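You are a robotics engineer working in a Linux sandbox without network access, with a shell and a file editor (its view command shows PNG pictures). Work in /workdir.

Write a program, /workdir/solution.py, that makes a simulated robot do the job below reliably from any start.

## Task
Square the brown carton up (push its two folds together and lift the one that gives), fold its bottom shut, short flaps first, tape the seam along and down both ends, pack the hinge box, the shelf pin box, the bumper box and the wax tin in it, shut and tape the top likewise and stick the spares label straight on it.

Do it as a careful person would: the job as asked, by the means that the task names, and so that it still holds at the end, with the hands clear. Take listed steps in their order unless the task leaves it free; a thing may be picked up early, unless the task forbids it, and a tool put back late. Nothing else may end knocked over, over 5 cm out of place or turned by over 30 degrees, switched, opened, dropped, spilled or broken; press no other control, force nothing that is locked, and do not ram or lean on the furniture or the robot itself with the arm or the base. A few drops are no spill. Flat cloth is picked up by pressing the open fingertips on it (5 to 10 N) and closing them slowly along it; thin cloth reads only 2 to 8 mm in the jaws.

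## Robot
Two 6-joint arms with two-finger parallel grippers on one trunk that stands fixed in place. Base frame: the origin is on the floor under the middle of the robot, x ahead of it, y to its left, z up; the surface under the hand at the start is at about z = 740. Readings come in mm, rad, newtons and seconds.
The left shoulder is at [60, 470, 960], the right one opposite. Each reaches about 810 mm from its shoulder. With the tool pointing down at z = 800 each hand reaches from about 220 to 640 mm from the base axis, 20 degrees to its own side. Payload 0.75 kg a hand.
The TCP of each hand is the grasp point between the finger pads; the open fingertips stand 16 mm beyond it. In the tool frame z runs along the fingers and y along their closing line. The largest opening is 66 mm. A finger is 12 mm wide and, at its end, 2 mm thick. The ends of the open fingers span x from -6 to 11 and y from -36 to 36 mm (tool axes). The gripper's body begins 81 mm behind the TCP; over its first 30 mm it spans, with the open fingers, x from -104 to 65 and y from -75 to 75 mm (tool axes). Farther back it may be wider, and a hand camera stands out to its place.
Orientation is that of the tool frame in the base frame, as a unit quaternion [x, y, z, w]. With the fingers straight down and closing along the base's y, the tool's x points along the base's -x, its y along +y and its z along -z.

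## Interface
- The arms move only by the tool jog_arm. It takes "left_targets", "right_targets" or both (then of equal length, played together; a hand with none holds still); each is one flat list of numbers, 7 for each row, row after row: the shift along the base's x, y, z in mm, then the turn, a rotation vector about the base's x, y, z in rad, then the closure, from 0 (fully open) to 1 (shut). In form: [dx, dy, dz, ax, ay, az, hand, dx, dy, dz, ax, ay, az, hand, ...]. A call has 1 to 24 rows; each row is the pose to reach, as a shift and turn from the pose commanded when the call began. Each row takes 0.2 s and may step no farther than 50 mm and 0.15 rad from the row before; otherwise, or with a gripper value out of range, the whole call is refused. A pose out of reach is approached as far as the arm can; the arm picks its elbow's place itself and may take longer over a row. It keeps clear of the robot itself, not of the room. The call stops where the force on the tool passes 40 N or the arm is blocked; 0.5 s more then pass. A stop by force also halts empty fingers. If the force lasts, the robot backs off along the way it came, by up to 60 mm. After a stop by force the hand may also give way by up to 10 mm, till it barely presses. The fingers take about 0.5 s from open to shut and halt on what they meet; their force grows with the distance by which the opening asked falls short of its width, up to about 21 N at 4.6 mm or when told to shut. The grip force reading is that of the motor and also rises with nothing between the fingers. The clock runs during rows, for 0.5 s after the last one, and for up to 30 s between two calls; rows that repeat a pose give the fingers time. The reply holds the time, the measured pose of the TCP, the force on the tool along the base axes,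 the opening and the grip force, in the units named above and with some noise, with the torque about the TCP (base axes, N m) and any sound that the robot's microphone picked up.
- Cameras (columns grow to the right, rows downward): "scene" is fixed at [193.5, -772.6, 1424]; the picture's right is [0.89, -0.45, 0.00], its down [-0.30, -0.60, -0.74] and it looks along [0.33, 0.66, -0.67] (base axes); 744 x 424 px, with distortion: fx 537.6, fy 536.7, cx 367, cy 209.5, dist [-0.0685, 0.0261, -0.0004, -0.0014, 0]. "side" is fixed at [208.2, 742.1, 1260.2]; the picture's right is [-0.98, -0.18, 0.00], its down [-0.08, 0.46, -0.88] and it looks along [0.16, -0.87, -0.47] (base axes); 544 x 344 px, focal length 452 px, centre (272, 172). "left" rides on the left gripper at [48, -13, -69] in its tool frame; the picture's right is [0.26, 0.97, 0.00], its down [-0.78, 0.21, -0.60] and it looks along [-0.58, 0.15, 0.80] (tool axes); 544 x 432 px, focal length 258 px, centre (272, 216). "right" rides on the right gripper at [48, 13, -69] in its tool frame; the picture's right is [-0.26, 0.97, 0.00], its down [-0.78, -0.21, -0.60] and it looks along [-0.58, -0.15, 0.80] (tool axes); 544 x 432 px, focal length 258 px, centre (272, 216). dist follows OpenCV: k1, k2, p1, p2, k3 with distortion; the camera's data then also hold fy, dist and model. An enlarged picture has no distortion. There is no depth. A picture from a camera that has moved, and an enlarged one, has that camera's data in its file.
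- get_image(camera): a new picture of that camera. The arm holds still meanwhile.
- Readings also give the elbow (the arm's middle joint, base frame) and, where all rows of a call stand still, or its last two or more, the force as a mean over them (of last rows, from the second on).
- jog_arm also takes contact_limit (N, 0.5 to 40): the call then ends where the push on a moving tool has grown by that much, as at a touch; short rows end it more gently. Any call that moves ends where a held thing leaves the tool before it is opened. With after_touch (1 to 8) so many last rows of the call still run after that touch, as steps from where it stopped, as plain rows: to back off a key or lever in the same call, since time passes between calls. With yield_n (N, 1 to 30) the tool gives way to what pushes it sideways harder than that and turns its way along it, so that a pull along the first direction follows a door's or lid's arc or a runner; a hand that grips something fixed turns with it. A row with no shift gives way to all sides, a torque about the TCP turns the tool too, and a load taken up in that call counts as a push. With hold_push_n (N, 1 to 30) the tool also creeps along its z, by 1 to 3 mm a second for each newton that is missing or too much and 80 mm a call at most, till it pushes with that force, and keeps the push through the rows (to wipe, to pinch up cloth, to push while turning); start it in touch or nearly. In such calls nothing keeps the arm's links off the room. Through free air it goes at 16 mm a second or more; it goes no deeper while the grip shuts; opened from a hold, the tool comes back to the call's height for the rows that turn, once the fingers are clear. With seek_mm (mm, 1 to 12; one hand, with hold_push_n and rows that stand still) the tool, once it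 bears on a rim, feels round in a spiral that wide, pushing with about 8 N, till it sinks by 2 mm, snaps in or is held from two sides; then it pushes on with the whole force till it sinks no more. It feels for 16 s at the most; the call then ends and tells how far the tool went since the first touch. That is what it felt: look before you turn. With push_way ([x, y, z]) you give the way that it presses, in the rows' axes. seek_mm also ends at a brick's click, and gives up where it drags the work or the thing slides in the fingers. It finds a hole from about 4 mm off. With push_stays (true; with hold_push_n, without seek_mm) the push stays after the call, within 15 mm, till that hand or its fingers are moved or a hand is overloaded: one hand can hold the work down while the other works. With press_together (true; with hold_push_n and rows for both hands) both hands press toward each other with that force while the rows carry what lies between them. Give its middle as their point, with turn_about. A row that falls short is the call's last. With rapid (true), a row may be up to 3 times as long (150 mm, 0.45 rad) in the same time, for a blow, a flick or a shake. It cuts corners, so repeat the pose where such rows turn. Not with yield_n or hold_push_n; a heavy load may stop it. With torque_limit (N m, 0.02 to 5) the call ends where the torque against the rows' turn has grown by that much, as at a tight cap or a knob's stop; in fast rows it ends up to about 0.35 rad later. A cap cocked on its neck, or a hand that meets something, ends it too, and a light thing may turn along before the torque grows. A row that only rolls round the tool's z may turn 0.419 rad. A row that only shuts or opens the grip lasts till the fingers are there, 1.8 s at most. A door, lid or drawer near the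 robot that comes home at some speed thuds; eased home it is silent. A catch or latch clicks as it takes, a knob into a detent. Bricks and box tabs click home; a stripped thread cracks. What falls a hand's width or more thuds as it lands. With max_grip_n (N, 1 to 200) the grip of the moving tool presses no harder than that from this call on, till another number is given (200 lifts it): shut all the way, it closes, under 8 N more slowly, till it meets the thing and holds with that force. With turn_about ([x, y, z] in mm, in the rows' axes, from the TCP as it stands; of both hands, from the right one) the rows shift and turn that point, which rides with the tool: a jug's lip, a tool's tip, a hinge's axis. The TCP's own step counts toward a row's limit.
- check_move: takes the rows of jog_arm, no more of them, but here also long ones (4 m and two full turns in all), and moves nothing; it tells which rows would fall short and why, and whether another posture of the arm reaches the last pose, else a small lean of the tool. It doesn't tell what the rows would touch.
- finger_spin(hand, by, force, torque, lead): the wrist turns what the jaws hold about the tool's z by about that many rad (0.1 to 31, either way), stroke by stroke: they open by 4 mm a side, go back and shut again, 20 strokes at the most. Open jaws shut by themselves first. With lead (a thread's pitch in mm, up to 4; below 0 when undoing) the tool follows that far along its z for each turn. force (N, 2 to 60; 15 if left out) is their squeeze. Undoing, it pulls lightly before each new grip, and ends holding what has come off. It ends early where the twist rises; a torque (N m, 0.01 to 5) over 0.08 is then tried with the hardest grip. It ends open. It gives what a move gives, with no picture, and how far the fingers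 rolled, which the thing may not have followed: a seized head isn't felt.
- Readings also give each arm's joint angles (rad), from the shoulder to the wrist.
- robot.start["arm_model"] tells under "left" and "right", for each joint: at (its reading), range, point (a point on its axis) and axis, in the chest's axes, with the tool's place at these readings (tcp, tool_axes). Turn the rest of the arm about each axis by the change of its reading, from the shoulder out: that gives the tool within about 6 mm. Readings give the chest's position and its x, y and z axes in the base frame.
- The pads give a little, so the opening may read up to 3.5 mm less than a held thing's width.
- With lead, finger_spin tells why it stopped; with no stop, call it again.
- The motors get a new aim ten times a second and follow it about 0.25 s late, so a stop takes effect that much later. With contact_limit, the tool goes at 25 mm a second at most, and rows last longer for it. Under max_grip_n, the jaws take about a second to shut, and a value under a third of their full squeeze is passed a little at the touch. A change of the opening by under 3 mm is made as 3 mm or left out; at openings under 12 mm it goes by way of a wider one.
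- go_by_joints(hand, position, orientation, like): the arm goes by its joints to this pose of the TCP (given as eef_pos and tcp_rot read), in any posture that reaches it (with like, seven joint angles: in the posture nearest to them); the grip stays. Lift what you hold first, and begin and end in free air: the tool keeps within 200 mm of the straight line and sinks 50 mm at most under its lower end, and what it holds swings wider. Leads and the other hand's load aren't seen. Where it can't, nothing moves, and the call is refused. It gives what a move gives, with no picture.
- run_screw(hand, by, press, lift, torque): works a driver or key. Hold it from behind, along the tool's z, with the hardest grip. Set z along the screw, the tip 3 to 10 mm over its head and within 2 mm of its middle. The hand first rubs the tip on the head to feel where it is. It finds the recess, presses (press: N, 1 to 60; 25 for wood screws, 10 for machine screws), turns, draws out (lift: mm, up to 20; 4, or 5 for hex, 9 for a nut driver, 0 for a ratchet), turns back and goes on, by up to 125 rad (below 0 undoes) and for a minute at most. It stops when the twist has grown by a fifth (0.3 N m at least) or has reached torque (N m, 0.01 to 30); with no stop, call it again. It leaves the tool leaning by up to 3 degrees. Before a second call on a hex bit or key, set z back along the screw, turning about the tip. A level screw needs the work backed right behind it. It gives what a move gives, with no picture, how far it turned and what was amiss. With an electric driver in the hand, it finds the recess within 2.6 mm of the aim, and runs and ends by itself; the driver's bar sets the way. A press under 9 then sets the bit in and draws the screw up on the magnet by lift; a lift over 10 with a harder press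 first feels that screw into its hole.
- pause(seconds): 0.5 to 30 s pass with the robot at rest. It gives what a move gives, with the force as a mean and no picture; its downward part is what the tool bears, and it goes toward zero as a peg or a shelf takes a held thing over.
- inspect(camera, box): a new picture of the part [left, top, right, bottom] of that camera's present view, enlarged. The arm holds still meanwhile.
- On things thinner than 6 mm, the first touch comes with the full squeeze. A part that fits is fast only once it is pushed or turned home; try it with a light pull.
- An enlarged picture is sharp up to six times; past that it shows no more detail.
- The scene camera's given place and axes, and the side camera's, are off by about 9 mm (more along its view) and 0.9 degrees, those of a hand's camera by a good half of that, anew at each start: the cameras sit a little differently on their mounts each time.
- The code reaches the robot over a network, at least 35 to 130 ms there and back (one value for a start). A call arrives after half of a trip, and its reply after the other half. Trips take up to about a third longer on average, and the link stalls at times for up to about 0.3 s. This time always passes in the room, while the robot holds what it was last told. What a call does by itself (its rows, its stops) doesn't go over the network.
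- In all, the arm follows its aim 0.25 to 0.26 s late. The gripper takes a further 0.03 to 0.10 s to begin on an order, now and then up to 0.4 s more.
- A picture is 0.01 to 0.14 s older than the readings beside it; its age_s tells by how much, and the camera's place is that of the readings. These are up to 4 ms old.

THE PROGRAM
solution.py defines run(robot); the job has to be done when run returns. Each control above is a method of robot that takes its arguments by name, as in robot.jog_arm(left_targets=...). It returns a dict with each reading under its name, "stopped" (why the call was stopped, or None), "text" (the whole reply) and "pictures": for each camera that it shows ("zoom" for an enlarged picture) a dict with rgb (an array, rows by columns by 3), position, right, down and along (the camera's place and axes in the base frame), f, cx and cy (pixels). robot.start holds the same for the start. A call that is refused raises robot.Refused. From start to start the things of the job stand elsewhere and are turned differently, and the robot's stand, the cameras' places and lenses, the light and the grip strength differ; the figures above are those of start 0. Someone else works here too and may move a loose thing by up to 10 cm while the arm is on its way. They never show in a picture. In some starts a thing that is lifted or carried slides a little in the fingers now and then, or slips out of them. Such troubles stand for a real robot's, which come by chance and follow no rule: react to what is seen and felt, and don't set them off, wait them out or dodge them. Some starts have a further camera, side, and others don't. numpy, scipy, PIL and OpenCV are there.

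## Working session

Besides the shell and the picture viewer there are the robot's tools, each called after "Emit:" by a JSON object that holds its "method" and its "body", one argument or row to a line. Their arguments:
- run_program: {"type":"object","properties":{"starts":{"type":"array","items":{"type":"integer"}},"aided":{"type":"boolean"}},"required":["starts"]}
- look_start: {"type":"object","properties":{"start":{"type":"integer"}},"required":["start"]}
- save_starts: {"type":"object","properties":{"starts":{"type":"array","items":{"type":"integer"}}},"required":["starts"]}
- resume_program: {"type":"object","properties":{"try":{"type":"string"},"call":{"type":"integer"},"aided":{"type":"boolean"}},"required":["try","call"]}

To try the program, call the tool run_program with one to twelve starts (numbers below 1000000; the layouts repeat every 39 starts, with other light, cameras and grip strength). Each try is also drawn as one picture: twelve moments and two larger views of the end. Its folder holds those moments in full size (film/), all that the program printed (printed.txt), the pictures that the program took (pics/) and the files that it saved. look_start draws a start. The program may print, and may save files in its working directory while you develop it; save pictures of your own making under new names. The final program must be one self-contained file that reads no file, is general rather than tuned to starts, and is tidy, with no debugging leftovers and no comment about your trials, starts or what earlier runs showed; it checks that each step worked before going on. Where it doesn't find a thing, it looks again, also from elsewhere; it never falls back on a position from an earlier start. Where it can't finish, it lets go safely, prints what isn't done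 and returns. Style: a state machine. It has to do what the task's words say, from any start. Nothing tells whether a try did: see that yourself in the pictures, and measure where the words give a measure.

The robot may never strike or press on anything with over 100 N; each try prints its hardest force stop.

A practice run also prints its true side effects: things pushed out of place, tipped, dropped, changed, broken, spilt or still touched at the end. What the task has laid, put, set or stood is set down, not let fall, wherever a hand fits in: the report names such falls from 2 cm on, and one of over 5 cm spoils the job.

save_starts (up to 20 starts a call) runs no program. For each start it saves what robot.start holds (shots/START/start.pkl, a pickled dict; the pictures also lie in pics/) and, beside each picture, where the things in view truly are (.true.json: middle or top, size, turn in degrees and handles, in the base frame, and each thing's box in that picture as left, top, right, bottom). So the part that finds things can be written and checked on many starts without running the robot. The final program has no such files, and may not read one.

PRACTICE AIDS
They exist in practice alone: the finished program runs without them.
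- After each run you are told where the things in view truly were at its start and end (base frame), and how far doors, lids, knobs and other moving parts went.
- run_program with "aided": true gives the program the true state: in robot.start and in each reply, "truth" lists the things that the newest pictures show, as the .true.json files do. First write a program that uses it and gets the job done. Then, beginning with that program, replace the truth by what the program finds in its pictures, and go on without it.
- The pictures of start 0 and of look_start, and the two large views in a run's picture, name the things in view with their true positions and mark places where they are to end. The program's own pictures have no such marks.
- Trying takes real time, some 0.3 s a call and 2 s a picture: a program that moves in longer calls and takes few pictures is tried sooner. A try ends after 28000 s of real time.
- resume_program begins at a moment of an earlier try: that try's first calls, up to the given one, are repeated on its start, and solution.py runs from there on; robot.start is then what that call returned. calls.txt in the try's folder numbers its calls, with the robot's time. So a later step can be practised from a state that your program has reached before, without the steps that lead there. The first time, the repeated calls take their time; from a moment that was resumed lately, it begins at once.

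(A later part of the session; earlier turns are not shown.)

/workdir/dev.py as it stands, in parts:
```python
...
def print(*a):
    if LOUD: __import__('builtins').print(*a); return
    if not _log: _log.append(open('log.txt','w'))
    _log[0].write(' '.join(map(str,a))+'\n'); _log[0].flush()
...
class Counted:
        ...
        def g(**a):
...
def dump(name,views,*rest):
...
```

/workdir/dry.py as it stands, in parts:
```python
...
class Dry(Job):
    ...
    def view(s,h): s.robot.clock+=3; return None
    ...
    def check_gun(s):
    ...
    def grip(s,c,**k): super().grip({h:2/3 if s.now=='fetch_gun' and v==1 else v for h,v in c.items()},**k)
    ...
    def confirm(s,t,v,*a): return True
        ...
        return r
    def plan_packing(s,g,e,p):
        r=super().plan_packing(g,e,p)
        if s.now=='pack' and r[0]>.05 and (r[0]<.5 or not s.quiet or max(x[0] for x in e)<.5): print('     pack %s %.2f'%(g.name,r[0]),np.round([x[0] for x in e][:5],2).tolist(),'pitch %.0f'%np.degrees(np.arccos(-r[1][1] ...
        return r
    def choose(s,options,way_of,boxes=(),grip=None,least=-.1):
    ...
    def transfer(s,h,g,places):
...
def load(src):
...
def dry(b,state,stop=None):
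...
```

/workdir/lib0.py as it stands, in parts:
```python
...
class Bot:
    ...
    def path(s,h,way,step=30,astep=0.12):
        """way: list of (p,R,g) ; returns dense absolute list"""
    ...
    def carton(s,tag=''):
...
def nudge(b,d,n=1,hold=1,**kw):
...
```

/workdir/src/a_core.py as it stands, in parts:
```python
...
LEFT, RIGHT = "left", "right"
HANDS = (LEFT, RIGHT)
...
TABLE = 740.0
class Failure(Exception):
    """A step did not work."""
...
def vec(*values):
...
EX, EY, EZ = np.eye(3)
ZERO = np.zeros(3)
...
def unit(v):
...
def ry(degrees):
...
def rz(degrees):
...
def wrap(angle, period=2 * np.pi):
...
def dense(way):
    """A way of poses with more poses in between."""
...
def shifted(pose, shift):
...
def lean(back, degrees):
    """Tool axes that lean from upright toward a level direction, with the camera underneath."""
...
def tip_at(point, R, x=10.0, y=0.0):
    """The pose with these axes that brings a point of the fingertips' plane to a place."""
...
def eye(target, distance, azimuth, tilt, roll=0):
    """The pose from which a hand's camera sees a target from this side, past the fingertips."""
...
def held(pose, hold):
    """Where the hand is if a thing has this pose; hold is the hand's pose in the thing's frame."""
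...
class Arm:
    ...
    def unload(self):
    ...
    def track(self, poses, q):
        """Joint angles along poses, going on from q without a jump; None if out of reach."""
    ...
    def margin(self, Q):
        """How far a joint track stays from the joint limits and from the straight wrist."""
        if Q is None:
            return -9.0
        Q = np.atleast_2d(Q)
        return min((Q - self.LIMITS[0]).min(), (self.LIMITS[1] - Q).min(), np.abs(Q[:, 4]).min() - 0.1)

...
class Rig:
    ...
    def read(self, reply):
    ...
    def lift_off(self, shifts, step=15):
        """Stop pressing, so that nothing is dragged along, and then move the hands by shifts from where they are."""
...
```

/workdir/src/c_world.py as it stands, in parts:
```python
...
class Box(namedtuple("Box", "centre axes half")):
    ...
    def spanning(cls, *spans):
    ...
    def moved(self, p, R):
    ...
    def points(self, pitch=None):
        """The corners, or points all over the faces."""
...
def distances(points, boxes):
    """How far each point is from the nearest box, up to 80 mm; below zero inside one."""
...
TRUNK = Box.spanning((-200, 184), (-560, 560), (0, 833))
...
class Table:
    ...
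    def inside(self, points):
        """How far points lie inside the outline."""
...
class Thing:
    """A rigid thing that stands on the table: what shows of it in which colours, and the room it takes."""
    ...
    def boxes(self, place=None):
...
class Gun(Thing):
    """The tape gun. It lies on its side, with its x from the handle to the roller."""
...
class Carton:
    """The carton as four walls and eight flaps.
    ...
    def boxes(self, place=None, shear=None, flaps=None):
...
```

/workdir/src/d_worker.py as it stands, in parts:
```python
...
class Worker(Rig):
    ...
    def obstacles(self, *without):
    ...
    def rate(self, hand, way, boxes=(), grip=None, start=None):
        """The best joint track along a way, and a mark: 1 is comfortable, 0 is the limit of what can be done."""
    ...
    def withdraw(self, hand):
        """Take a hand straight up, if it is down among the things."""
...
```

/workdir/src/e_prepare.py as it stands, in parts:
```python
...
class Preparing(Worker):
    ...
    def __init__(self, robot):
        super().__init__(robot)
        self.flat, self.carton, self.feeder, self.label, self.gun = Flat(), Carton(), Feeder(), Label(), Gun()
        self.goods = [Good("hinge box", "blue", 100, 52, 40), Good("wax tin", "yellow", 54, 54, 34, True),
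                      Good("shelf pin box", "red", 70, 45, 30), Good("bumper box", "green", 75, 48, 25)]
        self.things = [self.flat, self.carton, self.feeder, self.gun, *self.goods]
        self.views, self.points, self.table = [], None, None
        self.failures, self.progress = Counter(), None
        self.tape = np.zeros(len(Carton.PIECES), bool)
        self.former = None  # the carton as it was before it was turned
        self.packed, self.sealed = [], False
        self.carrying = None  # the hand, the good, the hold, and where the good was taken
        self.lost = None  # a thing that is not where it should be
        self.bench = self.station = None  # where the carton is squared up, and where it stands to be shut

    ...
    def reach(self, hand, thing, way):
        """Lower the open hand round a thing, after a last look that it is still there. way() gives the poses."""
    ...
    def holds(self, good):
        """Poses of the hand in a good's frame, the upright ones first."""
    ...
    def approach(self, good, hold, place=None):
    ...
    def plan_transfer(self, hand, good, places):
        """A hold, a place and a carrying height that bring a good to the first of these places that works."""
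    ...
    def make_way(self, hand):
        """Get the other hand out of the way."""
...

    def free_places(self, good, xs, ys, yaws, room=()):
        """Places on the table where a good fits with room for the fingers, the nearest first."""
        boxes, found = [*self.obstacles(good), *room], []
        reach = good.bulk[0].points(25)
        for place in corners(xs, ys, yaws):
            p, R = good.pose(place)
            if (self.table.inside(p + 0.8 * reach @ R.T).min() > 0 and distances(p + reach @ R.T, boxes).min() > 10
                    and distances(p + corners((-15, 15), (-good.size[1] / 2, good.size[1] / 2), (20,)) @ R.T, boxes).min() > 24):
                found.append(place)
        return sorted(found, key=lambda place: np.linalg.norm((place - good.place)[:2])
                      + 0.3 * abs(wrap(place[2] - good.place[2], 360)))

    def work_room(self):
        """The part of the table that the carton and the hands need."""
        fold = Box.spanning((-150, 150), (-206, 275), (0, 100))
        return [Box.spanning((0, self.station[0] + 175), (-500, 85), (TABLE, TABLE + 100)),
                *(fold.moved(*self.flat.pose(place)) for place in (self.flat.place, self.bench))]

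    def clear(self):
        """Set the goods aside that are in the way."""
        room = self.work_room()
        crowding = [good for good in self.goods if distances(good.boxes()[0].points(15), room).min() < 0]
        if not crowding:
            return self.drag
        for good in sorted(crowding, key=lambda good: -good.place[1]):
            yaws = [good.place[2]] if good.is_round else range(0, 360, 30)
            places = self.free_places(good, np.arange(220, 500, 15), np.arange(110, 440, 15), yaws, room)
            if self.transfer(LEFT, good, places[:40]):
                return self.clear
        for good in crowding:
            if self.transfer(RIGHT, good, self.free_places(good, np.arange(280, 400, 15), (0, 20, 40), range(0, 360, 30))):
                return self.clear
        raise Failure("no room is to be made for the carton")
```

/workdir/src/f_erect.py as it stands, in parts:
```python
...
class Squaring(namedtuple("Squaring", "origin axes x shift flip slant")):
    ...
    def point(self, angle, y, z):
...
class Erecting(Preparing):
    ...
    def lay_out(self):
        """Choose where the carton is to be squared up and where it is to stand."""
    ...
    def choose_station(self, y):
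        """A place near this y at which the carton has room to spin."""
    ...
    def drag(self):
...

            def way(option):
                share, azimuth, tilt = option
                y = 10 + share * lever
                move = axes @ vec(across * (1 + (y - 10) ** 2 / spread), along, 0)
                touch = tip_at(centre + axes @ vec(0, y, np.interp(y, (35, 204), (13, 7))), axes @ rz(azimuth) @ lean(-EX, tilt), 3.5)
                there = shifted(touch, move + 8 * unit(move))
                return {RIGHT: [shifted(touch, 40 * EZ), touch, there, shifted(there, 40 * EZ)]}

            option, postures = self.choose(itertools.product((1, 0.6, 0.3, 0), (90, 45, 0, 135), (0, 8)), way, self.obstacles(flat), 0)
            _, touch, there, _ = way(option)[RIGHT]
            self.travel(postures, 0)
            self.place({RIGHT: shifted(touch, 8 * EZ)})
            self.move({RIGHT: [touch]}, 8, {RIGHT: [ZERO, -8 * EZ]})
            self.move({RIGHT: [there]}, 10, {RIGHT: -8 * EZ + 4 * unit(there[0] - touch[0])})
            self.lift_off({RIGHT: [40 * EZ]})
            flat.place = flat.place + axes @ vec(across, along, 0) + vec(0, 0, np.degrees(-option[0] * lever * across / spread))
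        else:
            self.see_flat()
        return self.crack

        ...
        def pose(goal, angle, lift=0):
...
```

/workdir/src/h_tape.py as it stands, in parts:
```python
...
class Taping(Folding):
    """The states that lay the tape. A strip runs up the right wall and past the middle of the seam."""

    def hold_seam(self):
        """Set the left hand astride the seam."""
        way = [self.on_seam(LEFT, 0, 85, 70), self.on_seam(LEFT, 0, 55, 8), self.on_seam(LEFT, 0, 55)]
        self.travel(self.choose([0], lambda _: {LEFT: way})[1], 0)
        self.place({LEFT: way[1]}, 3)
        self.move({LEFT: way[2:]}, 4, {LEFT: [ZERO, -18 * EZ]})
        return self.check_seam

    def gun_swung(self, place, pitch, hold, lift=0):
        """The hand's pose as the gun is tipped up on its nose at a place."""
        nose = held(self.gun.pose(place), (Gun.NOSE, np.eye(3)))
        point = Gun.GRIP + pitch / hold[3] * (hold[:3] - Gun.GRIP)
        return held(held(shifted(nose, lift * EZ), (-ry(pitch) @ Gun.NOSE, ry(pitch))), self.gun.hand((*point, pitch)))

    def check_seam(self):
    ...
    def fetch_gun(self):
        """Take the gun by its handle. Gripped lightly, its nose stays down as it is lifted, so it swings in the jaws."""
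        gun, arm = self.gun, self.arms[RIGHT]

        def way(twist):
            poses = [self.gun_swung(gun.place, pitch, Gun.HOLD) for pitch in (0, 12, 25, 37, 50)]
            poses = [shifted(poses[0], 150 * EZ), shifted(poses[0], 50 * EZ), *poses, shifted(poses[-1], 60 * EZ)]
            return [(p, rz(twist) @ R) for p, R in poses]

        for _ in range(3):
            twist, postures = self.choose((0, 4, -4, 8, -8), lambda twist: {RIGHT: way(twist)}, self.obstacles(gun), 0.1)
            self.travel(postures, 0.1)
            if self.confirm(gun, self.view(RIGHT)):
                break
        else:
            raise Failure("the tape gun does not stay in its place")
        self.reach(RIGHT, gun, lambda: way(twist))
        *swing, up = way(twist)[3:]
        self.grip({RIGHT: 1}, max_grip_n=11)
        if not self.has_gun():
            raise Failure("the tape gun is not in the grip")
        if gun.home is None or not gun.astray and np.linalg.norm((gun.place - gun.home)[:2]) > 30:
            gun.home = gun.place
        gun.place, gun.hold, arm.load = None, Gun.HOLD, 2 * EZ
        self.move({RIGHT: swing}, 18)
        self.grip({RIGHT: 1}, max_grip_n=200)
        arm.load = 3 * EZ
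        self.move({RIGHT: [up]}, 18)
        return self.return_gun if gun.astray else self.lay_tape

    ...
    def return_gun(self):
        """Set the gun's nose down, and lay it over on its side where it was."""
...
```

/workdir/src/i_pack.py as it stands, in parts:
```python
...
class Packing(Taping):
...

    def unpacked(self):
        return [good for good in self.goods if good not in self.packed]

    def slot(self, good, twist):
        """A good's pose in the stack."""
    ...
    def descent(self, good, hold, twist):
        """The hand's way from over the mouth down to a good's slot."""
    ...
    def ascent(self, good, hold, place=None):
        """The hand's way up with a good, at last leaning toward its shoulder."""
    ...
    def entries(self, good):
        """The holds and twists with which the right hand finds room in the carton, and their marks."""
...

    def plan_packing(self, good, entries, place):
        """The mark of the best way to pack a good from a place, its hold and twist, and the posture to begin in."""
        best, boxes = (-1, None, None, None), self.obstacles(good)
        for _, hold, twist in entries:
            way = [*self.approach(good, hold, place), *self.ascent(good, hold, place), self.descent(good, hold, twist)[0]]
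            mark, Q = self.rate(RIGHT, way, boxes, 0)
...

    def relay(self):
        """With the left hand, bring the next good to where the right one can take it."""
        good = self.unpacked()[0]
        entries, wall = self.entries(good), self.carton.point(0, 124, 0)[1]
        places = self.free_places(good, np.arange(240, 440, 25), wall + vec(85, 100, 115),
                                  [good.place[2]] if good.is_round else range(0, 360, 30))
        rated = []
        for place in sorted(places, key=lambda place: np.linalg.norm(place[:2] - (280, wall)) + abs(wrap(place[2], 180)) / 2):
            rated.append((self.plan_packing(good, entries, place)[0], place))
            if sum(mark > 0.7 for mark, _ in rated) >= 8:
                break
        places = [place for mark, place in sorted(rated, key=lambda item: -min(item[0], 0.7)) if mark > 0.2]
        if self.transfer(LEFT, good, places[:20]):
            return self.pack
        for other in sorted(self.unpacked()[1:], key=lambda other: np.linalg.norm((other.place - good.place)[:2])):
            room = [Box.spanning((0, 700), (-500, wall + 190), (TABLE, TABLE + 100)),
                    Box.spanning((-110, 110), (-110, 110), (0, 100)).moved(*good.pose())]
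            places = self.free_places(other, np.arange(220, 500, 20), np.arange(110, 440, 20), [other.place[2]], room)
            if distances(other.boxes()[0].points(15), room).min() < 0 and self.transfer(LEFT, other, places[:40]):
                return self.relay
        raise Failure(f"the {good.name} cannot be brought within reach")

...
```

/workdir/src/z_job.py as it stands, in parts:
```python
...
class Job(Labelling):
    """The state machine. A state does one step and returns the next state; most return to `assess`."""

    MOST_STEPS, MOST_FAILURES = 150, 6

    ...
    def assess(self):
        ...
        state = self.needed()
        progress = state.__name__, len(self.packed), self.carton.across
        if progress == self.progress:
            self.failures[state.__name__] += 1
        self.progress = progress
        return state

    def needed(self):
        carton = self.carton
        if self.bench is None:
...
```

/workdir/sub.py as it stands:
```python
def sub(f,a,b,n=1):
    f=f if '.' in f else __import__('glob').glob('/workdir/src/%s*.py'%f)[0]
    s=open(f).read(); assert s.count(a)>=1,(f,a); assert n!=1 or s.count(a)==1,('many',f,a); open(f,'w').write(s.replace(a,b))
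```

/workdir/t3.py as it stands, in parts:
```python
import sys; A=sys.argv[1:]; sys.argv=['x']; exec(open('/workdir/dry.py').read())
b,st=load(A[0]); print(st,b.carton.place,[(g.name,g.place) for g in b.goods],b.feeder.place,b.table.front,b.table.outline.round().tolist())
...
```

```bash
cd /workdir; cat > t7.py <<'E'
# clear and pack with random displacements: t7.py SEEDS [layout filter]
import sys; A=sys.argv[1:]; sys.argv=['x']; exec(open('/workdir/dry.py').read())
import os,re
Dry.quiet=True; M.print=lambda *a:None; say=__import__('builtins').print; print=lambda *a:None
Thing.refit=lambda s,v,st=None:True; Carton.refit=lambda s,*a,**k:True
class T(Dry):
    def see_carton(s,*a): return []
    def look(s,*a): return []
    def travel(s,goals,grip=None):
        for h,q in goals.items():
            a=s.arms[h]; a.q=a.goal=a.command=q; a.grip=a.grip if grip is None else grip
    def take(s,hand,good,hold):
        s.takes+=1
        if s.takes in s.when:
            for _ in range(200):
                p=good.place+vec(*(rz(s.rng.uniform(0,360))@EX*s.rng.uniform(25,100))[:2],s.rng.uniform(-25,25)*(not good.is_round)); pts=good.boxes(p)[0].points(12)
                if s.table.inside(pts).min()>0 and distances(pts,s.obstacles(good)).min()>5:
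                    s.moves.append((s.now,good.name,good.place.round().tolist(),p.round().tolist())); good.place=p; raise Failure('moved')
        super().take(hand,good,hold)
def bench(src):
    f='v/lay_%s.pkl'%src.replace('/','_')
    if not os.path.exists(f):
        b,_=load(src); b.now='lay_out'; b.lay_out(); pickle.dump((0,'clear',{k:v for k,v in b.__dict__.items() if k!='robot'}),open(f,'wb'))
    return f
srcs={}
for f in sorted(glob.glob('runs/11[0-9]*/ck_47.pkl')+glob.glob('runs/1[2-9][0-9]*/ck_47.pkl')):
    m=re.match(r'runs/(\d+_start(\d+))',f); srcs[int(m[2])%39]=m[1]+'/47'
for k in (0,1,7,9,17,31): srcs.setdefault(k,str(k))
bad=n=0
for k,src in sorted(srcs.items()):
    if len(A)>1 and str(k) not in A[1].split(','): continue
    for seed in eval(A[0]):
        b,_=load(bench(src)); b.__class__=T; b.rng=np.random.default_rng(100*seed+k); b.takes=0; b.moves=[]; b.when=set(b.rng.integers(1,10,3)) if seed else ()
        state=b.clear; t=time.time(); n+=1
        for i in range(60):
            b.now=state.__name__
            if b.now=='drag':
                c=b.carton; b.flat.place=None; c.lying,c.floored,c.long=False,True,vec(-45,-45); b.station=b.choose_station(-155); c.place=vec(*b.station,0); state=b.pack; continue
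            if b.now=='assess':
                if not b.unpacked(): break
                state=b.pack; continue
            try: state=state()
            except Failure as f:
                if str(f)!='moved':
                    bad+=1; say(k,seed,'FAIL',b.now,f,b.moves,[(g.name[:3],g.place.round().tolist()) for g in b.unpacked() if g.place is not None],'carton',b.carton.place,'feeder',b.feeder.place.round(),flush=True)
                    pickle.dump((0,b.now,{k:v for k,v in b.__dict__.items() if k!='robot'}),open('v/bad_%d_%d.pkl'%(k,seed),'wb')); break
                state=b.clear if b.flat.place is not None else b.pack
        else: bad+=1; say(k,seed,'LOOP',b.moves)
        if b.takes>16 or time.time()-t>60: say(k,seed,'takes',b.takes,'%.0f s'%(time.time()-t),flush=True)
say('bad',bad,'of',n,'layouts',len(srcs))
E
python3 - <<'E'
exec(open('/workdir/sub.py').read())
sub('e_','''    def work_room(self):''','''    def make_room(self, good, places, keep_off):
        """Move a neighbour away that keeps the fingers from a good, or from the first of the places that it is to go to."""
        x, y = good.size[:2] / 2 + (12, 38)
        room = [Box.spanning((-x, x), (-y, y), (0, 100)).moved(*good.pose(place)) for place in (None, *places[:1])]
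        for other in sorted(self.unpacked(), key=lambda other: np.linalg.norm((other.place - good.place)[:2])):
            if other is not good and distances(other.boxes()[0].points(15), room).min() < 0:
                if self.transfer(LEFT, other, self.spare_places(other, room + keep_off)):
                    return True
        return False

    def spare_places(self, good, keep_off):
        yaws = [good.place[2]] if good.is_round else range(0, 360, 30)
        return self.free_places(good, np.arange(220, 560, 15), np.arange(35, 440, 15), yaws, keep_off)[:40]

    def unpacked(self):
        return [good for good in self.goods if good not in self.packed]

    def work_room(self):''')
sub('i_','''    def unpacked(self):
        return [good for good in self.goods if good not in self.packed]

''','')
sub('e_','''            yaws = [good.place[2]] if good.is_round else range(0, 360, 30)
            places = self.free_places(good, np.arange(220, 500, 15), np.arange(110, 440, 15), yaws, room)
            if self.transfer(LEFT, good, places[:40]):
                return self.clear
        for good in crowding:
            if self.transfer(RIGHT, good, self.free_places(good, np.arange(280, 400, 15), (0, 20, 40), range(0, 360, 30))):
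                return self.clear
''','''            if self.transfer(LEFT, good, self.spare_places(good, room)):
                return self.clear
        for good in crowding:
            if (self.make_room(good, [], room)
                    or self.transfer(RIGHT, good, self.free_places(good, np.arange(280, 400, 15), (0, 20, 40), range(0, 360, 30)))):
                return self.clear
''')
s=open('/workdir/src/i_pack.py').read(); a=s.index('        entries, wall = self.entries'); b=s.index('        raise Failure(f"the {good.name} cannot be brought')
s=s[:a]+'''        entries, wall = self.entries(good), self.carton.point(0, 124, 0)[1]

        def handovers(*without):
            places, rated = self.free_places(good, np.arange(240, 440, 25), wall + vec(85, 100, 115),
                                             [good.place[2]] if good.is_round else range(0, 360, 30), without=without), []
            for place in sorted(places, key=lambda place: np.linalg.norm(place[:2] - (280, wall)) + abs(wrap(place[2], 180)) / 2):
                rated.append((self.plan_packing(good, entries, place, *without)[0], place))
                if sum(mark > 0.7 for mark, _ in rated) >= 8:
                    break
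            return [place for mark, place in sorted(rated, key=lambda item: -min(item[0], 0.7)) if mark > 0.2][:20]

        if self.transfer(LEFT, good, handovers()):
            return self.pack
        if self.make_room(good, handovers(*self.unpacked()), [Box.spanning((0, 700), (-500, wall + 45), (TABLE, TABLE + 100))]):
            return self.relay
'''+s[b:]
open('/workdir/src/i_pack.py','w').write(s)
sub('i_','def plan_packing(self, good, entries, place):','def plan_packing(self, good, entries, place, *without):')
sub('i_','best, boxes = (-1, None, None, None), self.obstacles(good)','best, boxes = (-1, None, None, None), self.obstacles(good, *without)')
sub('e_','def free_places(self, good, xs, ys, yaws, room=()):','def free_places(self, good, xs, ys, yaws, room=(), without=()):')
sub('e_','boxes, found = [*self.obstacles(good), *room], []','boxes, found = [*self.obstacles(good, *without), *room], []')
sub('dry.py','''    def plan_packing(s,g,e,p):
        r=super().plan_packing(g,e,p)''','''    def plan_packing(s,g,e,p,*w):
        r=super().plan_packing(g,e,p,*w)''')
E
python3 dry.py 117_start58/447 fold_short 2>&1 | tail -5;  (timeout 560 python3 t7.py "[0]" > /tmp/t7_0.txt 2>&1 &) ; sleep 400; cat /tmp/t7_0.txt
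```

```text
   relay t=284
     transfer left bumper box [464. 223. 102.] -> [315.  55.   0.] 12
   pack t=317
     pack bumper box 0.95 [0.8, 0.78, 0.8, 0.78, 0.79] pitch 17
   assess t=355
16 0 FAIL pack the right arm cannot reach [ 330. -155.  972.] [] [] carton [ 350. -155.    0.] feeder [570. 110. -12.]
18 0 FAIL relay the shelf pin box cannot be brought within reach [] [('she', [447.0, 139.0, 91.0]), ('bum', [393.0, 239.0, 52.0])] carton [ 350. -155.    0.] feeder [577.  94.  -4.]
bad 2 of 24 layouts 24
```

```bash
cd /workdir; cat > t3.py <<'E'
import sys; A=sys.argv[1:]; sys.argv=['x']; exec(open('/workdir/dry.py').read())
np.set_printoptions(precision=2)
b,st=load('v/bad_16_0.pkl'); h,good,hold,origin=b.carrying; good.place=origin; arm=b.arms[RIGHT]; arm.unload()
mark,hold,twist,q=b.plan_packing(good,b.entries(good),origin); print(mark,twist,origin)
way=[*b.approach(good, hold, origin), *b.ascent(good, hold, origin), b.descent(good, hold, twist)[0]]
print(arm.track(dense(way),q)[-22:])
b,st=load('v/bad_18_0.pkl'); good=b.unpacked()[0]; print(b.table.outline.round().tolist())
for g in b.unpacked(): print(g.name,g.place,np.round(sorted([b.rate(LEFT,b.approach(g,h),b.obstacles(g,b.flat),0)[0] for h in b.holds(g)])[::-1][:4],2).tolist())
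entries, wall = b.entries(good), b.carton.point(0, 124, 0)[1]
print([(round(m,2),t,round(np.degrees(np.arccos(-h[1][2,2])))) for m,h,t in entries])
for p in b.free_places(good, np.arange(240, 440, 25), wall + vec(85, 100, 115), range(0, 360, 30)):
    m=b.plan_packing(good,entries,p)[0]
    if m>0: print(p,round(m,2),b.plan_transfer(LEFT,good,[p]) is not None)
E
python3 t3.py
```

```text
     pack bumper box 0.22 [0.73, 0.75, 0.73, 0.75, 0.79] pitch 43
0.22133399792566752 180.0 [308.   152.31  25.12]
[[ 1.37  1.1   0.8   2.31 -0.88 -1.76]
 [ 1.37  1.14  0.8   2.3  -0.86 -1.73]
 [ 1.37  1.19  0.78  2.28 -0.84 -1.7 ]
 [ 1.37  1.19  0.78  2.28 -0.84 -1.7 ]
 [ 1.37  1.12  0.8   2.3  -0.87 -1.74]
 [ 1.37  1.06  0.8   2.33 -0.91 -1.79]
 [ 1.37  1.02  0.79  2.36 -0.95 -1.84]
 [ 1.37  0.92  0.89  2.29 -0.88 -1.75]
 [ 1.38  0.85  0.97  2.22 -0.83 -1.66]
 [ 1.38  0.78  1.03  2.15 -0.79 -1.57]
 [ 1.38  0.72  1.07  2.07 -0.75 -1.49]
 [ 1.31  0.54  1.4   1.99 -0.44 -1.54]
 [ 1.21  0.43  1.6   2.1  -0.14 -1.83]
 [ 1.1   0.36  1.71  1.14  0.18 -1.08]
 [ 0.98  0.33  1.74  1.25  0.47 -1.42]
 [ 0.87  0.34  1.72  1.16  0.75 -1.55]
 [ 0.78  0.37  1.64  1.04  1.01 -1.66]
 [ 0.72  0.42  1.54  0.93  1.26 -1.77]
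 [ 0.68  0.48  1.43  0.81  1.48 -1.88]
 [ 0.66  0.53  1.32  0.7   1.68 -2.01]
 [ 0.66  0.57  1.23  0.57  1.85 -2.17]
 [ 0.68  0.6   1.18  0.42  1.98 -2.35]]
[[896.0, 352.0], [892.0, 356.0], [784.0, 360.0], [352.0, 368.0], [292.0, 368.0], [220.0, 364.0], [216.0, 260.0], [212.0, 112.0], [212.0, -560.0], [216.0, -748.0], [220.0, -752.0], [260.0, -768.0], [276.0, -772.0], [652.0, -816.0], [860.0, -820.0], [888.0, -820.0], [892.0, -816.0], [896.0, -808.0]]
shelf pin box [446.56 139.38  90.75] [-0.31, -0.44, -0.46, -0.46]
bumper box [392.94 239.12  51.75] [0.97, 0.97, 0.97, 0.96]
[(np.float64(0.52), np.float64(0.0), 0), (np.float64(0.52), np.float64(180.0), 0), (np.float64(0.48), np.float64(180.0), 17), (np.float64(0.48), np.float64(360.0), 17), (np.float64(0.47), np.float64(180.0), 30), (np.float64(0.47), np.float64(360.0), 30)]
[390.  84.  60.] 0.21 False
[365.  84.  90.] 0.06 False
[365.  84.  60.] 0.6 False
[390.  69.  30.] 0.1 False
[365.  84.  30.] 0.52 False
[340.  84.  90.] 0.34 False
[390.  84. 240.] 0.21 False
[365.  69.  30.] 0.1 False
[390.  69. 210.] 0.1 False
[340.  69.  90.] 0.19 False
[390.  54. 180.] 0.28 False
[340.  84.  60.] 0.8 False
[390.  54.   0.] 0.28 False
[365.  84. 210.] 0.52 False
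[365.  69. 180.] 0.55 False
[365.  69.   0.] 0.55 False
[340.  84.  30.] 0.93 False
[315.  84.  90.] 0.55 False
[365.  84. 240.] 0.6 False
[365.  69. 210.] 0.1 False
[365.  54. 180.] 0.74 False
[365.  54.   0.] 0.74 False
[340.  69.  30.] 0.1 False
[340.  84. 180.] 0.31 False
[340.  84.   0.] 0.31 False
[315.  69.  90.] 0.22 False
[315.  84. 120.] 0.5 False
[315.  84.  60.] 0.97 False
[365.  84. 270.] 0.06 False
[340.  69. 180.] 0.83 False
[340.  69.   0.] 0.83 False
[340.  84. 210.] 0.93 False
[315.  84.  30.] 0.98 False
[340.  54. 180.] 0.98 False
[340.  69. 210.] 0.1 False
[340.  54.   0.] 0.98 False
[340.  84. 240.] 0.8 False
[290.  84.  90.] 0.71 False
[315.  69.  30.] 0.1 False
[315.  84. 180.] 0.58 False
[315.  84.   0.] 0.58 False
[290.  69.  90.] 0.23 False
[340.  84. 270.] 0.34 False
[290.  84. 120.] 0.72 False
[290.  84.  60.] 0.98 False
[315.  69. 180.] 0.88 False
[315.  69.   0.] 0.88 False
[315.  84. 210.] 0.98 False
[290.  54.  90.] 0.81 False
[340.  69. 270.] 0.19 False
[315.  54. 180.] 0.98 False
[315.  54.   0.] 0.98 False
[290.  84.  30.] 0.98 False
[315.  69. 210.] 0.1 False
[290.  54. 120.] 0.81 False
[315.  84. 240.] 0.97 False
[290.  54.  60.] 0.82 False
[315.  84. 300.] 0.5 False
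[290.  69. 150.] 0.04 False
[290.  69.  30.] 0.1 False
[265.  84.  90.] 0.57 False
[290.  84. 180.] 0.63 False
[290.  84.   0.] 0.63 False
[265.  69.  90.] 0.37 False
[290.  54. 150.] 0.25 False
[315.  84. 270.] 0.55 False
[290.  54.  30.] 0.25 False
[290.  69. 180.] 0.98 False
[265.  84. 120.] 0.89 False
[290.  69.   0.] 0.98 False
[265.  54.  90.] 0.56 False
[290.  84. 210.] 0.98 False
[315.  69. 270.] 0.22 False
[290.  54. 180.] 0.82 False
[290.  54.   0.] 0.82 False
[290.  69. 210.] 0.1 False
[290.  69. 330.] 0.04 False
[290.  84. 240.] 0.98 False
[290.  84. 300.] 0.72 False
[265.  69. 150.] 0.37 False
[265.  69.  30.] 0.38 False
[290.  54. 210.] 0.25 False
[290.  54. 330.] 0.25 False
[265.  54. 150.] 0.46 False
[265.  54.  30.] 0.25 False
[290.  84. 270.] 0.71 False
[265.  69. 180.] 0.38 False
[265.  69.   0.] 0.38 False
[290.  54. 240.] 0.82 False
[290.  54. 300.] 0.81 False
[290.  69. 270.] 0.23 False
[265.  54. 180.] 0.95 False
[265.  54.   0.] 0.97 False
[265.  69. 210.] 0.38 False
[265.  69. 330.] 0.37 False
[290.  54. 270.] 0.81 False
[265.  84. 300.] 0.89 False
[265.  54. 210.] 0.25 False
[265.  54. 330.] 0.46 False
[265.  84. 270.] 0.57 False
[265.  69. 270.] 0.37 False
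[265.  54. 270.] 0.56 False
```

```bash
cd /workdir; python3 - <<'E'
exec(open('/workdir/sub.py').read())
sub('a_','np.abs(Q[:, 4]).min() - 0.1)','(Q[:, 4] * np.sign(Q[0, 4])).min() - 0.1)')
E
cat > t3.py <<'E'
import sys; A=sys.argv[1:]; sys.argv=['x']; exec(open('/workdir/dry.py').read())
np.set_printoptions(precision=2)
b,st=load('v/bad_18_0.pkl'); g=b.unpacked()[0]
for h in b.holds(g):
    print(h[1][:,2],h[1][:,0],np.round([b.rate(LEFT,b.approach(g,h),x,0)[0] for x in ([],b.feeder.boxes()[:1],b.feeder.boxes()[1:],b.unpacked()[1].boxes(),b.carton.boxes())],2))
E
python3 t3.py; ls runs/117_start57*/film; grep -n "shelf" runs/117_start57*/log.txt | head -5 | cut -c1-400
```

```text
[ 0.  0. -1.] [-1.  0.  0.] [ 0.95  0.95 -0.59  0.95  0.95]
[ 0.  0. -1.] [ 1. -0.  0.] [ 0.97  0.97 -0.61  0.97  0.97]
[ 0.29  0.   -0.96] [-0.96  0.   -0.29] [ 0.95  0.63 -0.86  0.95  0.95]
[-0.29  0.   -0.96] [ 0.96 -0.   -0.29] [ 0.97  0.97 -0.83  0.97  0.97]
[-0.29  0.   -0.96] [-0.96  0.    0.29] [ 0.96  0.96 -0.68  0.96  0.96]
[ 0.29 -0.   -0.96] [ 0.96 -0.    0.29] [ 0.97  0.45 -0.49  0.97  0.97]
[ 0.5   0.   -0.87] [-0.87  0.   -0.5 ] [-9. -9. -9. -9. -9.]
[-0.5   0.   -0.87] [ 0.87 -0.   -0.5 ] [ 0.96  0.96 -0.77  0.96  0.96]
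[-0.45  0.   -0.89] [-0.89  0.    0.45] [ 0.96  0.96 -0.46  0.96  0.96]
[ 0.45 -0.   -0.89] [ 0.89 -0.    0.45] [-2.21 -2.21 -2.21 -2.21 -2.21]
[ 0.68  0.   -0.73] [-0.73  0.   -0.68] [-9. -9. -9. -9. -9.]
[-0.68  0.   -0.73] [ 0.73 -0.   -0.68] [ 0.95  0.95 -0.46  0.41  0.95]
[ 0.29  0.2  -0.94] [-0.96  0.06 -0.29] [-9. -9. -9. -9. -9.]
[-0.29 -0.2  -0.94] [ 0.96 -0.06 -0.29] [ 0.97  0.97 -0.44  0.97  0.97]
[ 0.29 -0.2  -0.94] [-0.96 -0.06 -0.29] [ 0.95  0.95 -0.6   0.95  0.95]
[-0.29  0.2  -0.94] [ 0.96  0.06 -0.29] [ 0.97  0.44 -0.7   0.97  0.97]
[ 0.57  0.17 -0.8 ] [-0.82  0.12 -0.56] [-9. -9. -9. -9. -9.]
[-0.57 -0.17 -0.8 ] [ 0.82 -0.12 -0.56] [ 0.95  0.95 -0.31  0.95  0.95]
[ 0.57 -0.17 -0.8 ] [-0.82 -0.12 -0.56] [-1.08 -1.08 -1.08 -1.08 -1.08]
[-0.57  0.17 -0.8 ] [ 0.82  0.12 -0.56] [ 0.96  0.53 -0.62  0.96  0.96]
00_0s.png
01_13s.png
02_32s.png
03_46s.png
04_58s.png
05_81s.png
06_126s.png
07_151s.png
08_170s.png
09_195s.png
10_229s.png
11_242s.png
4:   flat [405, -233, 0] err [-5.4 -0.2] -0 | label [577, 94, -4] err [-4.   2.5] -4 | tape [416, -579, 10] err [-7.7  0.1] 0 | hinge [316, 51, -2] err [-4.  -0.9] -1 | wax [418, 32, 0] err [-3.4  1.4] 0 | shelf [447, 139, 91] err [-2.4  0.4] -0 | bumper [393, 239, 52] err [-3.1  1.1] -0 front 213.0
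37:Not done: squaring the carton up, shutting and taping the bottom, packing the hinge box, packing the wax tin, packing the shelf pin box, packing the bumper box, shutting and taping the top, sticking the label on
```

```bash
cd /workdir; python3 - <<'E'
exec(open('/workdir/sub.py').read())
sub('e_','''    def spare_places(self''','''    def nudge(self, good):
        """Slide a good under the fingertips to where the fingers get round it."""
        boxes, steps = self.obstacles(good), np.arange(-60, 61, 10)
        outline = good.boxes()[0].points(15)
        room = min(distances(outline, boxes).min() - 1, 5)

        def helps(place):
            move = (place - good.place) * (1, 1, 0)
            return (np.linalg.norm(move) > 19 and distances(np.linspace(outline, outline + move, 8), boxes).min() > room
                    and any(self.rate(LEFT, self.approach(good, hold, place), boxes, 0)[0] > 0.8 for hold in list(self.holds(good))[:4]))

        def way(option):
            place, hand, tilt, azimuth = option
            touch, there = (tip_at(p + good.size[2] * EZ, lean(R @ rz(azimuth) @ EX, tilt), 3.5)
                            for p, R in (good.pose(), good.pose(place)))
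            return {hand: [shifted(touch, 110 * EZ), touch, there, shifted(there, 60 * EZ)]}

        places = filter(helps, self.free_places(good, good.place[0] + steps, good.place[1] + steps, [good.place[2]]))
        option, postures = self.choose(itertools.product(itertools.islice(places, 3), HANDS, (0, 10), range(0, 360, 45)), way, boxes, 1)
        place, hand = option[:2]
        self.make_way(hand)
        self.travel(postures, 0)
        if self.confirm(good, self.view(hand), 9):
            _, touch, there, _ = way(option)[hand]
            self.grip({hand: 1})
            self.place({hand: shifted(touch, 8 * EZ)})
            self.slide(hand, touch, there, 6)
            self.withdraw(hand)
            self.grip({hand: 0})
            good.place = place
            self.confirm(good, self.view(hand))
        return self.assess

    def slide(self, hand, touch, there, force):
        """Press the fingertips on a thing, take it along over the table, and lift them off."""
        self.move({hand: [touch]}, 8, {hand: [ZERO, -force * EZ]})
        self.move({hand: [there]}, 10, {hand: force * (unit(there[0] - touch[0]) / 2 - EZ)})
        self.lift_off({hand: [40 * EZ]})

    def spare_places(self''')
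sub('f_','''            self.move({RIGHT: [touch]}, 8, {RIGHT: [ZERO, -8 * EZ]})
            self.move({RIGHT: [there]}, 10, {RIGHT: -8 * EZ + 4 * unit(there[0] - touch[0])})
            self.lift_off({RIGHT: [40 * EZ]})
''','''            self.slide(RIGHT, touch, there, 8)
''')
sub('e_','''        raise Failure("no room is to be made for the carton")''','''        return self.nudge(max(crowding, key=lambda good: good.place[1]))''')
sub('i_','''        raise Failure(f"the {good.name} cannot be brought within reach")''','''        return self.nudge(good)''')
sub('z_','MOST_STEPS, MOST_FAILURES = 150, 6','MOST_STEPS, MOST_FAILURES = 200, 6')
sub('z_','''        progress = state.__name__, len(self.packed), self.carton.across
        if progress == self.progress:
            self.failures[state.__name__] += 1
        self.progress = progress
''','''        progress = state.__name__, len(self.packed), self.carton.across
        if progress == self.progress:
            self.failures[state.__name__] += 1
        elif progress not in self.reached:
            self.failures.clear()
        self.progress = progress
        self.reached.add(progress)
''')
sub('e_','self.failures, self.progress = Counter(), None','self.failures, self.progress, self.reached = Counter(), None, set()')
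# gun: the hand may lean back
sub('h_','''    def gun_swung(self, place, pitch, hold, lift=0):
        """The hand's pose as the gun is tipped up on its nose at a place."""
        nose = held(self.gun.pose(place), (Gun.NOSE, np.eye(3)))
        point = Gun.GRIP + pitch / hold[3] * (hold[:3] - Gun.GRIP)
        return held(held(shifted(nose, lift * EZ), (-ry(pitch) @ Gun.NOSE, ry(pitch))), self.gun.hand((*point, pitch)))
''','''    def gun_swings(self, place, hold, back):
        """The hand's way as the gun is tipped up on its nose at a place. A hand that leans back has less far to reach."""
        nose, way = held(self.gun.pose(place), (Gun.NOSE, np.eye(3))), []
        for swing in np.linspace(back, hold[3], 5):
            point, tipped = Gun.GRIP + swing / hold[3] * (hold[:3] - Gun.GRIP), ry(swing - back)
            way.append(held(held(nose, (-tipped @ Gun.NOSE, tipped)), self.gun.hand((*point, swing))))
        return way
''')
sub('h_','''        def way(twist):
            poses = [self.gun_swung(gun.place, pitch, Gun.HOLD) for pitch in (0, 12, 25, 37, 50)]
''','''        def way(option):
            twist, back = option
            poses = self.gun_swings(gun.place, Gun.HOLD + (0, 0, 0, 1), back)
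''')
sub('h_','''            twist, postures = self.choose((0, 4, -4, 8, -8), lambda twist: {RIGHT: way(twist)}, self.obstacles(gun), 0.1)''',
'''            option, postures = self.choose(self.GUN_WAYS, lambda option: {RIGHT: way(option)}, self.obstacles(gun), 0.1)''')
sub('h_','''lambda: way(twist))
        *swing, up = way(twist)[3:]''','''lambda: way(option))
        *swing, up = way(option)[3:]''')
sub('h_','''        def way(twist):
            place, swing = gun.home + vec(0, 0, twist), gun.hold[3]
            return {RIGHT: [self.gun_swung(place, swing, gun.hold, 70),
                            *(self.gun_swung(place, k * swing, gun.hold) for k in (1, 0.75, 0.5, 0.25, 0))]}

        twist, postures = self.choose((0, 4, -4, 8, -8), way, [TRUNK])
        self.travel(postures)
        self.check_gun()
        self.move({RIGHT: way(twist)[RIGHT][1:]}, 15, free=False)
        gun.place, gun.hold = gun.home + vec(0, 0, twist), None
''','''        def way(option):
            twist, back = option
            poses = self.gun_swings(gun.home + vec(0, 0, twist), gun.hold, back)[::-1]
            return {RIGHT: [shifted(poses[0], 70 * EZ), *poses]}

        option, postures = self.choose(self.GUN_WAYS, way, [TRUNK])
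        self.travel(postures)
        self.check_gun()
        self.move({RIGHT: way(option)[RIGHT][1:]}, 15, free=False)
        gun.place, gun.hold = gun.home + vec(0, 0, option[0]), None
''')
sub('h_','''past the middle of the seam."""
''','''past the middle of the seam."""

    GUN_WAYS = tuple(itertools.product((0, 4, -4, 8, -8), (0, 8, 16, 24)))  # how far the hand is twisted and leans back
''')
E
cat > t3.py <<'E'
import sys; A=sys.argv[1:]; sys.argv=['x']; exec(open('/workdir/dry.py').read())
b,st=load('v/bad_18_0.pkl'); g=b.unpacked()[0]; print(g.place); Carton.refit=lambda *a:1; b.now='relay'; print(b.relay().__name__,g.place)
b,st=load('117_start108/716'); dry(b,st,'assess')
Dry.quiet=True
for f in sorted(glob.glob('v/lay_*')):
    b,_=load(f); o=[]
    c=b.choose
    def ch(*a,**k):
        r=Job.choose(b,*a,**k); o.append((r[0],round(float(b.rate(RIGHT,a[1](r[0])[RIGHT],*a[2:])[0]),2))); return r
    b.choose=ch; b.now='fetch_gun'; b.flat.place=None; p=b.gun.place; b.fetch_gun(); b.return_gun(); print(f[6:-4],p.round(),o)
E
python3 t3.py
```

```text
[446.6 139.4  90.8]
     transfer left shelf pin box [447. 139.  91.] -> NO 8
     nudge (array([416.6, 139.4,  90.8]), 'left', 0, 0) [0.97]
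assess [416.6 139.4  90.8]
   recover t=0
0 [ 481. -527.   10.] [((0, 0), 0.96), ((0, 0), 1.0)]
110_start41_47 [ 514. -481.   -3.] [((-8, 16), 0.9), ((-8, 16), 0.98)]
110_start43_47 [ 498. -551.   11.] [((0, 0), 0.96), ((0, 0), 1.0)]
116_start40_47 [ 373. -629.   11.] [((0, 0), 0.96), ((0, 0), 1.0)]
116_start42_47 [ 437. -622.    1.] [((0, 0), 0.96), ((0, 0), 1.0)]
116_start47_47 [ 460. -641.    6.] [((0, 0), 0.96), ((0, 0), 1.0)]
116_start49_47 [ 494. -591.  354.] [((0, 16), 0.95), ((0, 16), 1.0)]
116_start50_47 [ 488. -414.    4.] [((-8, 16), 0.87), ((-8, 16), 0.94)]
116_start51_47 [ 476. -528.   10.] [((0, 0), 0.96), ((0, 0), 1.0)]
116_start52_47 [ 475. -423.   16.] [((0, 16), 0.92), ((0, 16), 0.97)]
116_start56_47 [ 451. -507.   -2.] [((8, 8), 0.95), ((8, 8), 1.0)]
116_start72_47 [ 475. -671.  348.] [((0, 0), 0.95), ((0, 0), 1.0)]
117_start108_47 [ 503. -627.   25.] [((0, 0), 0.96), ((0, 0), 1.0)]
117_start46_47 [ 508. -482.   26.] [((0, 0), 0.96), ((0, 0), 1.0)]
117_start48_47 [ 470. -422.   19.] [((0, 8), 0.91), ((0, 8), 0.96)]
117_start53_47 [ 474. -687.  356.] [((0, 0), 0.96), ((0, 0), 1.0)]
117_start54_47 [ 467. -482.   13.] [((0, 0), 0.96), ((0, 0), 1.0)]
117_start55_47 [ 436. -534.   32.] [((0, 0), 0.96), ((0, 0), 1.0)]
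117_start57_47 [ 416. -579.   10.] [((0, 0), 0.96), ((0, 0), 1.0)]
117_start58_47 [ 544. -606.   24.] [((0, 0), 0.96), ((0, 0), 1.0)]
117_start59_47 [ 482. -500.  354.] [((8, 16), 0.95), ((8, 16), 1.0)]
117_start83_47 [ 471. -592.   10.] [((0, 0), 0.96), ((0, 0), 1.0)]
117_start84_47 [ 496. -550.    5.] [((0, 0), 0.96), ((0, 0), 1.0)]
31 [ 449. -580.   -5.] [((0, 8), 0.94), ((0, 8), 0.99)]
```

```bash
cd /workdir; cat > t3.py <<'E'
import sys; A=sys.argv[1:]; sys.argv=['x']; exec(open('/workdir/dry.py').read())
b,st=load('117_start108/716'); print(b.gun.place); dry(b,'fetch_gun','assess')
E
python3 t3.py; (timeout 570 python3 t7.py "[1,2]" > /tmp/t7_1.txt 2>&1 &) ; timeout 570 python3 t7.py "[3,4]" > /tmp/t7_2.txt 2>&1; sleep 3; cat /tmp/t7_1.txt /tmp/t7_2.txt
```

```text
[ 552.9 -681.2   41.5]
   fetch_gun t=0
     fetch_gun (0, 8) [0.97]
   return_gun t=21
     return_gun (0, 0) [0.99]
13 2 FAIL relay the hands find no way to do this step [('relay', 'hinge box', [445.0, 215.0, 120.0], [400.0, 246.0, 115.0]), ('pack', 'hinge box', [290.0, 54.0, 0.0], [287.0, 83.0, 24.0]), ('relay', 'wax tin', [596.0, 19.0, 0.0], [612.0, -26.0, 0.0])] [('wax', [612.0, -26.0, 0.0]), ('she', [319.0, 239.0, 36.0]), ('bum', [491.0, 306.0, 112.0])] carton [ 350. -155.    0.] feeder [618. 190.  -6.]
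19 1 FAIL relay the hands find no way to do this step [('pack', 'hinge box', [315.0, 54.0, 0.0], [330.0, 22.0, 13.0])] [('hin', [330.0, 22.0, 13.0]), ('wax', [363.0, 214.0, 0.0]), ('she', [430.0, 125.0, 0.0]), ('bum', [464.0, 223.0, 102.0])] carton [ 380. -155.    0.] feeder [613. 118. -15.]
13 3 FAIL relay the hands find no way to do this step [('relay', 'hinge box', [445.0, 215.0, 120.0], [455.0, 161.0, 126.0]), ('relay', 'hinge box', [455.0, 161.0, 126.0], [440.0, 190.0, 135.0]), ('relay', 'wax tin', [596.0, 19.0, 0.0], [666.0, 27.0, 0.0])] [('wax', [666.0, 27.0, 0.0]), ('she', [319.0, 239.0, 36.0]), ('bum', [491.0, 306.0, 112.0])] carton [ 350. -155.    0.] feeder [618. 190.  -6.]
```

```bash
cd /workdir; python3 - <<'E'
exec(open('/workdir/sub.py').read())
sub('e_','''            place, hand, tilt, azimuth = option
            touch, there = (tip_at(p + good.size[2] * EZ, lean(R @ rz(azimuth) @ EX, tilt), 3.5)
                            for p, R in (good.pose(), good.pose(place)))
            return {hand: [shifted(touch, 110 * EZ), touch, there, shifted(there, 60 * EZ)]}
''','''            place, tilt, hand, roll, azimuth = option
            back = rz(azimuth) @ EX
            touch, there = (tip_at(p + good.size[2] * EZ + tilt / 2 * back, lean(back, tilt) @ rz(roll), 3.5)
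                            for p, _ in (good.pose(), good.pose(place)))
            return {hand: [shifted(touch, -110 * touch[1][:, 2]), touch, there, shifted(there, 60 * EZ)]}
''')
sub('e_','''        option, postures = self.choose(itertools.product(itertools.islice(places, 3), HANDS, (0, 10), range(0, 360, 45)), way, boxes, 1)
        place, hand = option[:2]
''','''        options = itertools.product(itertools.islice(places, 2), (0, 14, 22), HANDS, (0, 180), range(0, 360, 45))
        option, postures = self.choose(options, way, boxes, 1)
        place, _, hand, *_ = option
''')
E
cat > t3.py <<'E'
import sys; A=sys.argv[1:]; sys.argv=['x']; exec(open('/workdir/dry.py').read())
Carton.refit=lambda *a:1; Thing.refit=lambda s,v,st=None:True; Dry.quiet=True
for gi,x,y,yaw in ((0,330,22,13),(0,300,3,0),(0,400,25,-20),(0,350,30,70),(1,350,4,0),(1,290,15,0),(2,330,0,0),(3,380,12,10),(0,250,0,0)):
    b,st=load('v/bad_19_1.pkl'); g=b.goods[gi]; g.place=vec(x,y,yaw); b.packed=b.goods[:gi]
    for o in b.packed: o.place=vec(380,-155,0)
    state=b.pack; o=[]; t=time.time()
    try:
        while len(b.packed)==gi and len(o)<8:
            b.now=state.__name__; state=state(); o.append((b.now,g.place.round().tolist()))
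            if state==b.assess: state=b.pack
    except Failure as f: o.append(f)
    print(g.name,x,y,yaw,o,'%.0f s'%(time.time()-t))
E
python3 t3.py
```

```text
hinge box 330 22 13 [('pack', [330.0, 22.0, 13.0]), ('relay', [315.0, 54.0, 0.0]), ('pack', [395.0, -155.0, 0.0])] 1 s
     transfer left hinge box [300.   3.   0.] -> NO 10
hinge box 300 3 0 [('pack', [300.0, 3.0, 0.0]), ('relay', [320.0, 53.0, 0.0]), ('pack', [395.0, -155.0, 0.0])] 2 s
hinge box 400 25 -20 [('pack', [400.0, 25.0, -20.0]), ('relay', [315.0, 54.0, 0.0]), ('pack', [395.0, -155.0, 0.0])] 1 s
hinge box 350 30 70 [('pack', [350.0, 30.0, 70.0]), ('relay', [315.0, 54.0, 0.0]), ('pack', [395.0, -155.0, 0.0])] 1 s
wax tin 350 4 0 [('pack', [350.0, 4.0, 0.0]), ('relay', [315.0, 54.0, 0.0]), ('pack', [430.0, -155.0, 0.0])] 4 s
wax tin 290 15 0 [('pack', [290.0, 15.0, 0.0]), ('relay', [315.0, 54.0, 0.0]), ('pack', [430.0, -155.0, 0.0])] 4 s
     transfer left shelf pin box [330.   0.   0.] -> NO 12
shelf pin box 330 0 0 [('pack', [330.0, 0.0, 0.0]), ('relay', [330.0, 60.0, 0.0]), ('pack', [357.0, -155.0, 180.0])] 3 s
     transfer left bumper box [380.  12.  10.] -> NO 12
bumper box 380 12 10 [('pack', [380.0, 12.0, 10.0]), ('relay', [380.0, 62.0, 10.0]), ('pack', [360.0, -155.0, 0.0])] 4 s
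     transfer left hinge box [250.   0.   0.] -> NO 10
hinge box 250 0 0 [('pack', [250.0, 0.0, 0.0]), Failure('the hands find no way to do this step')] 1 s
```

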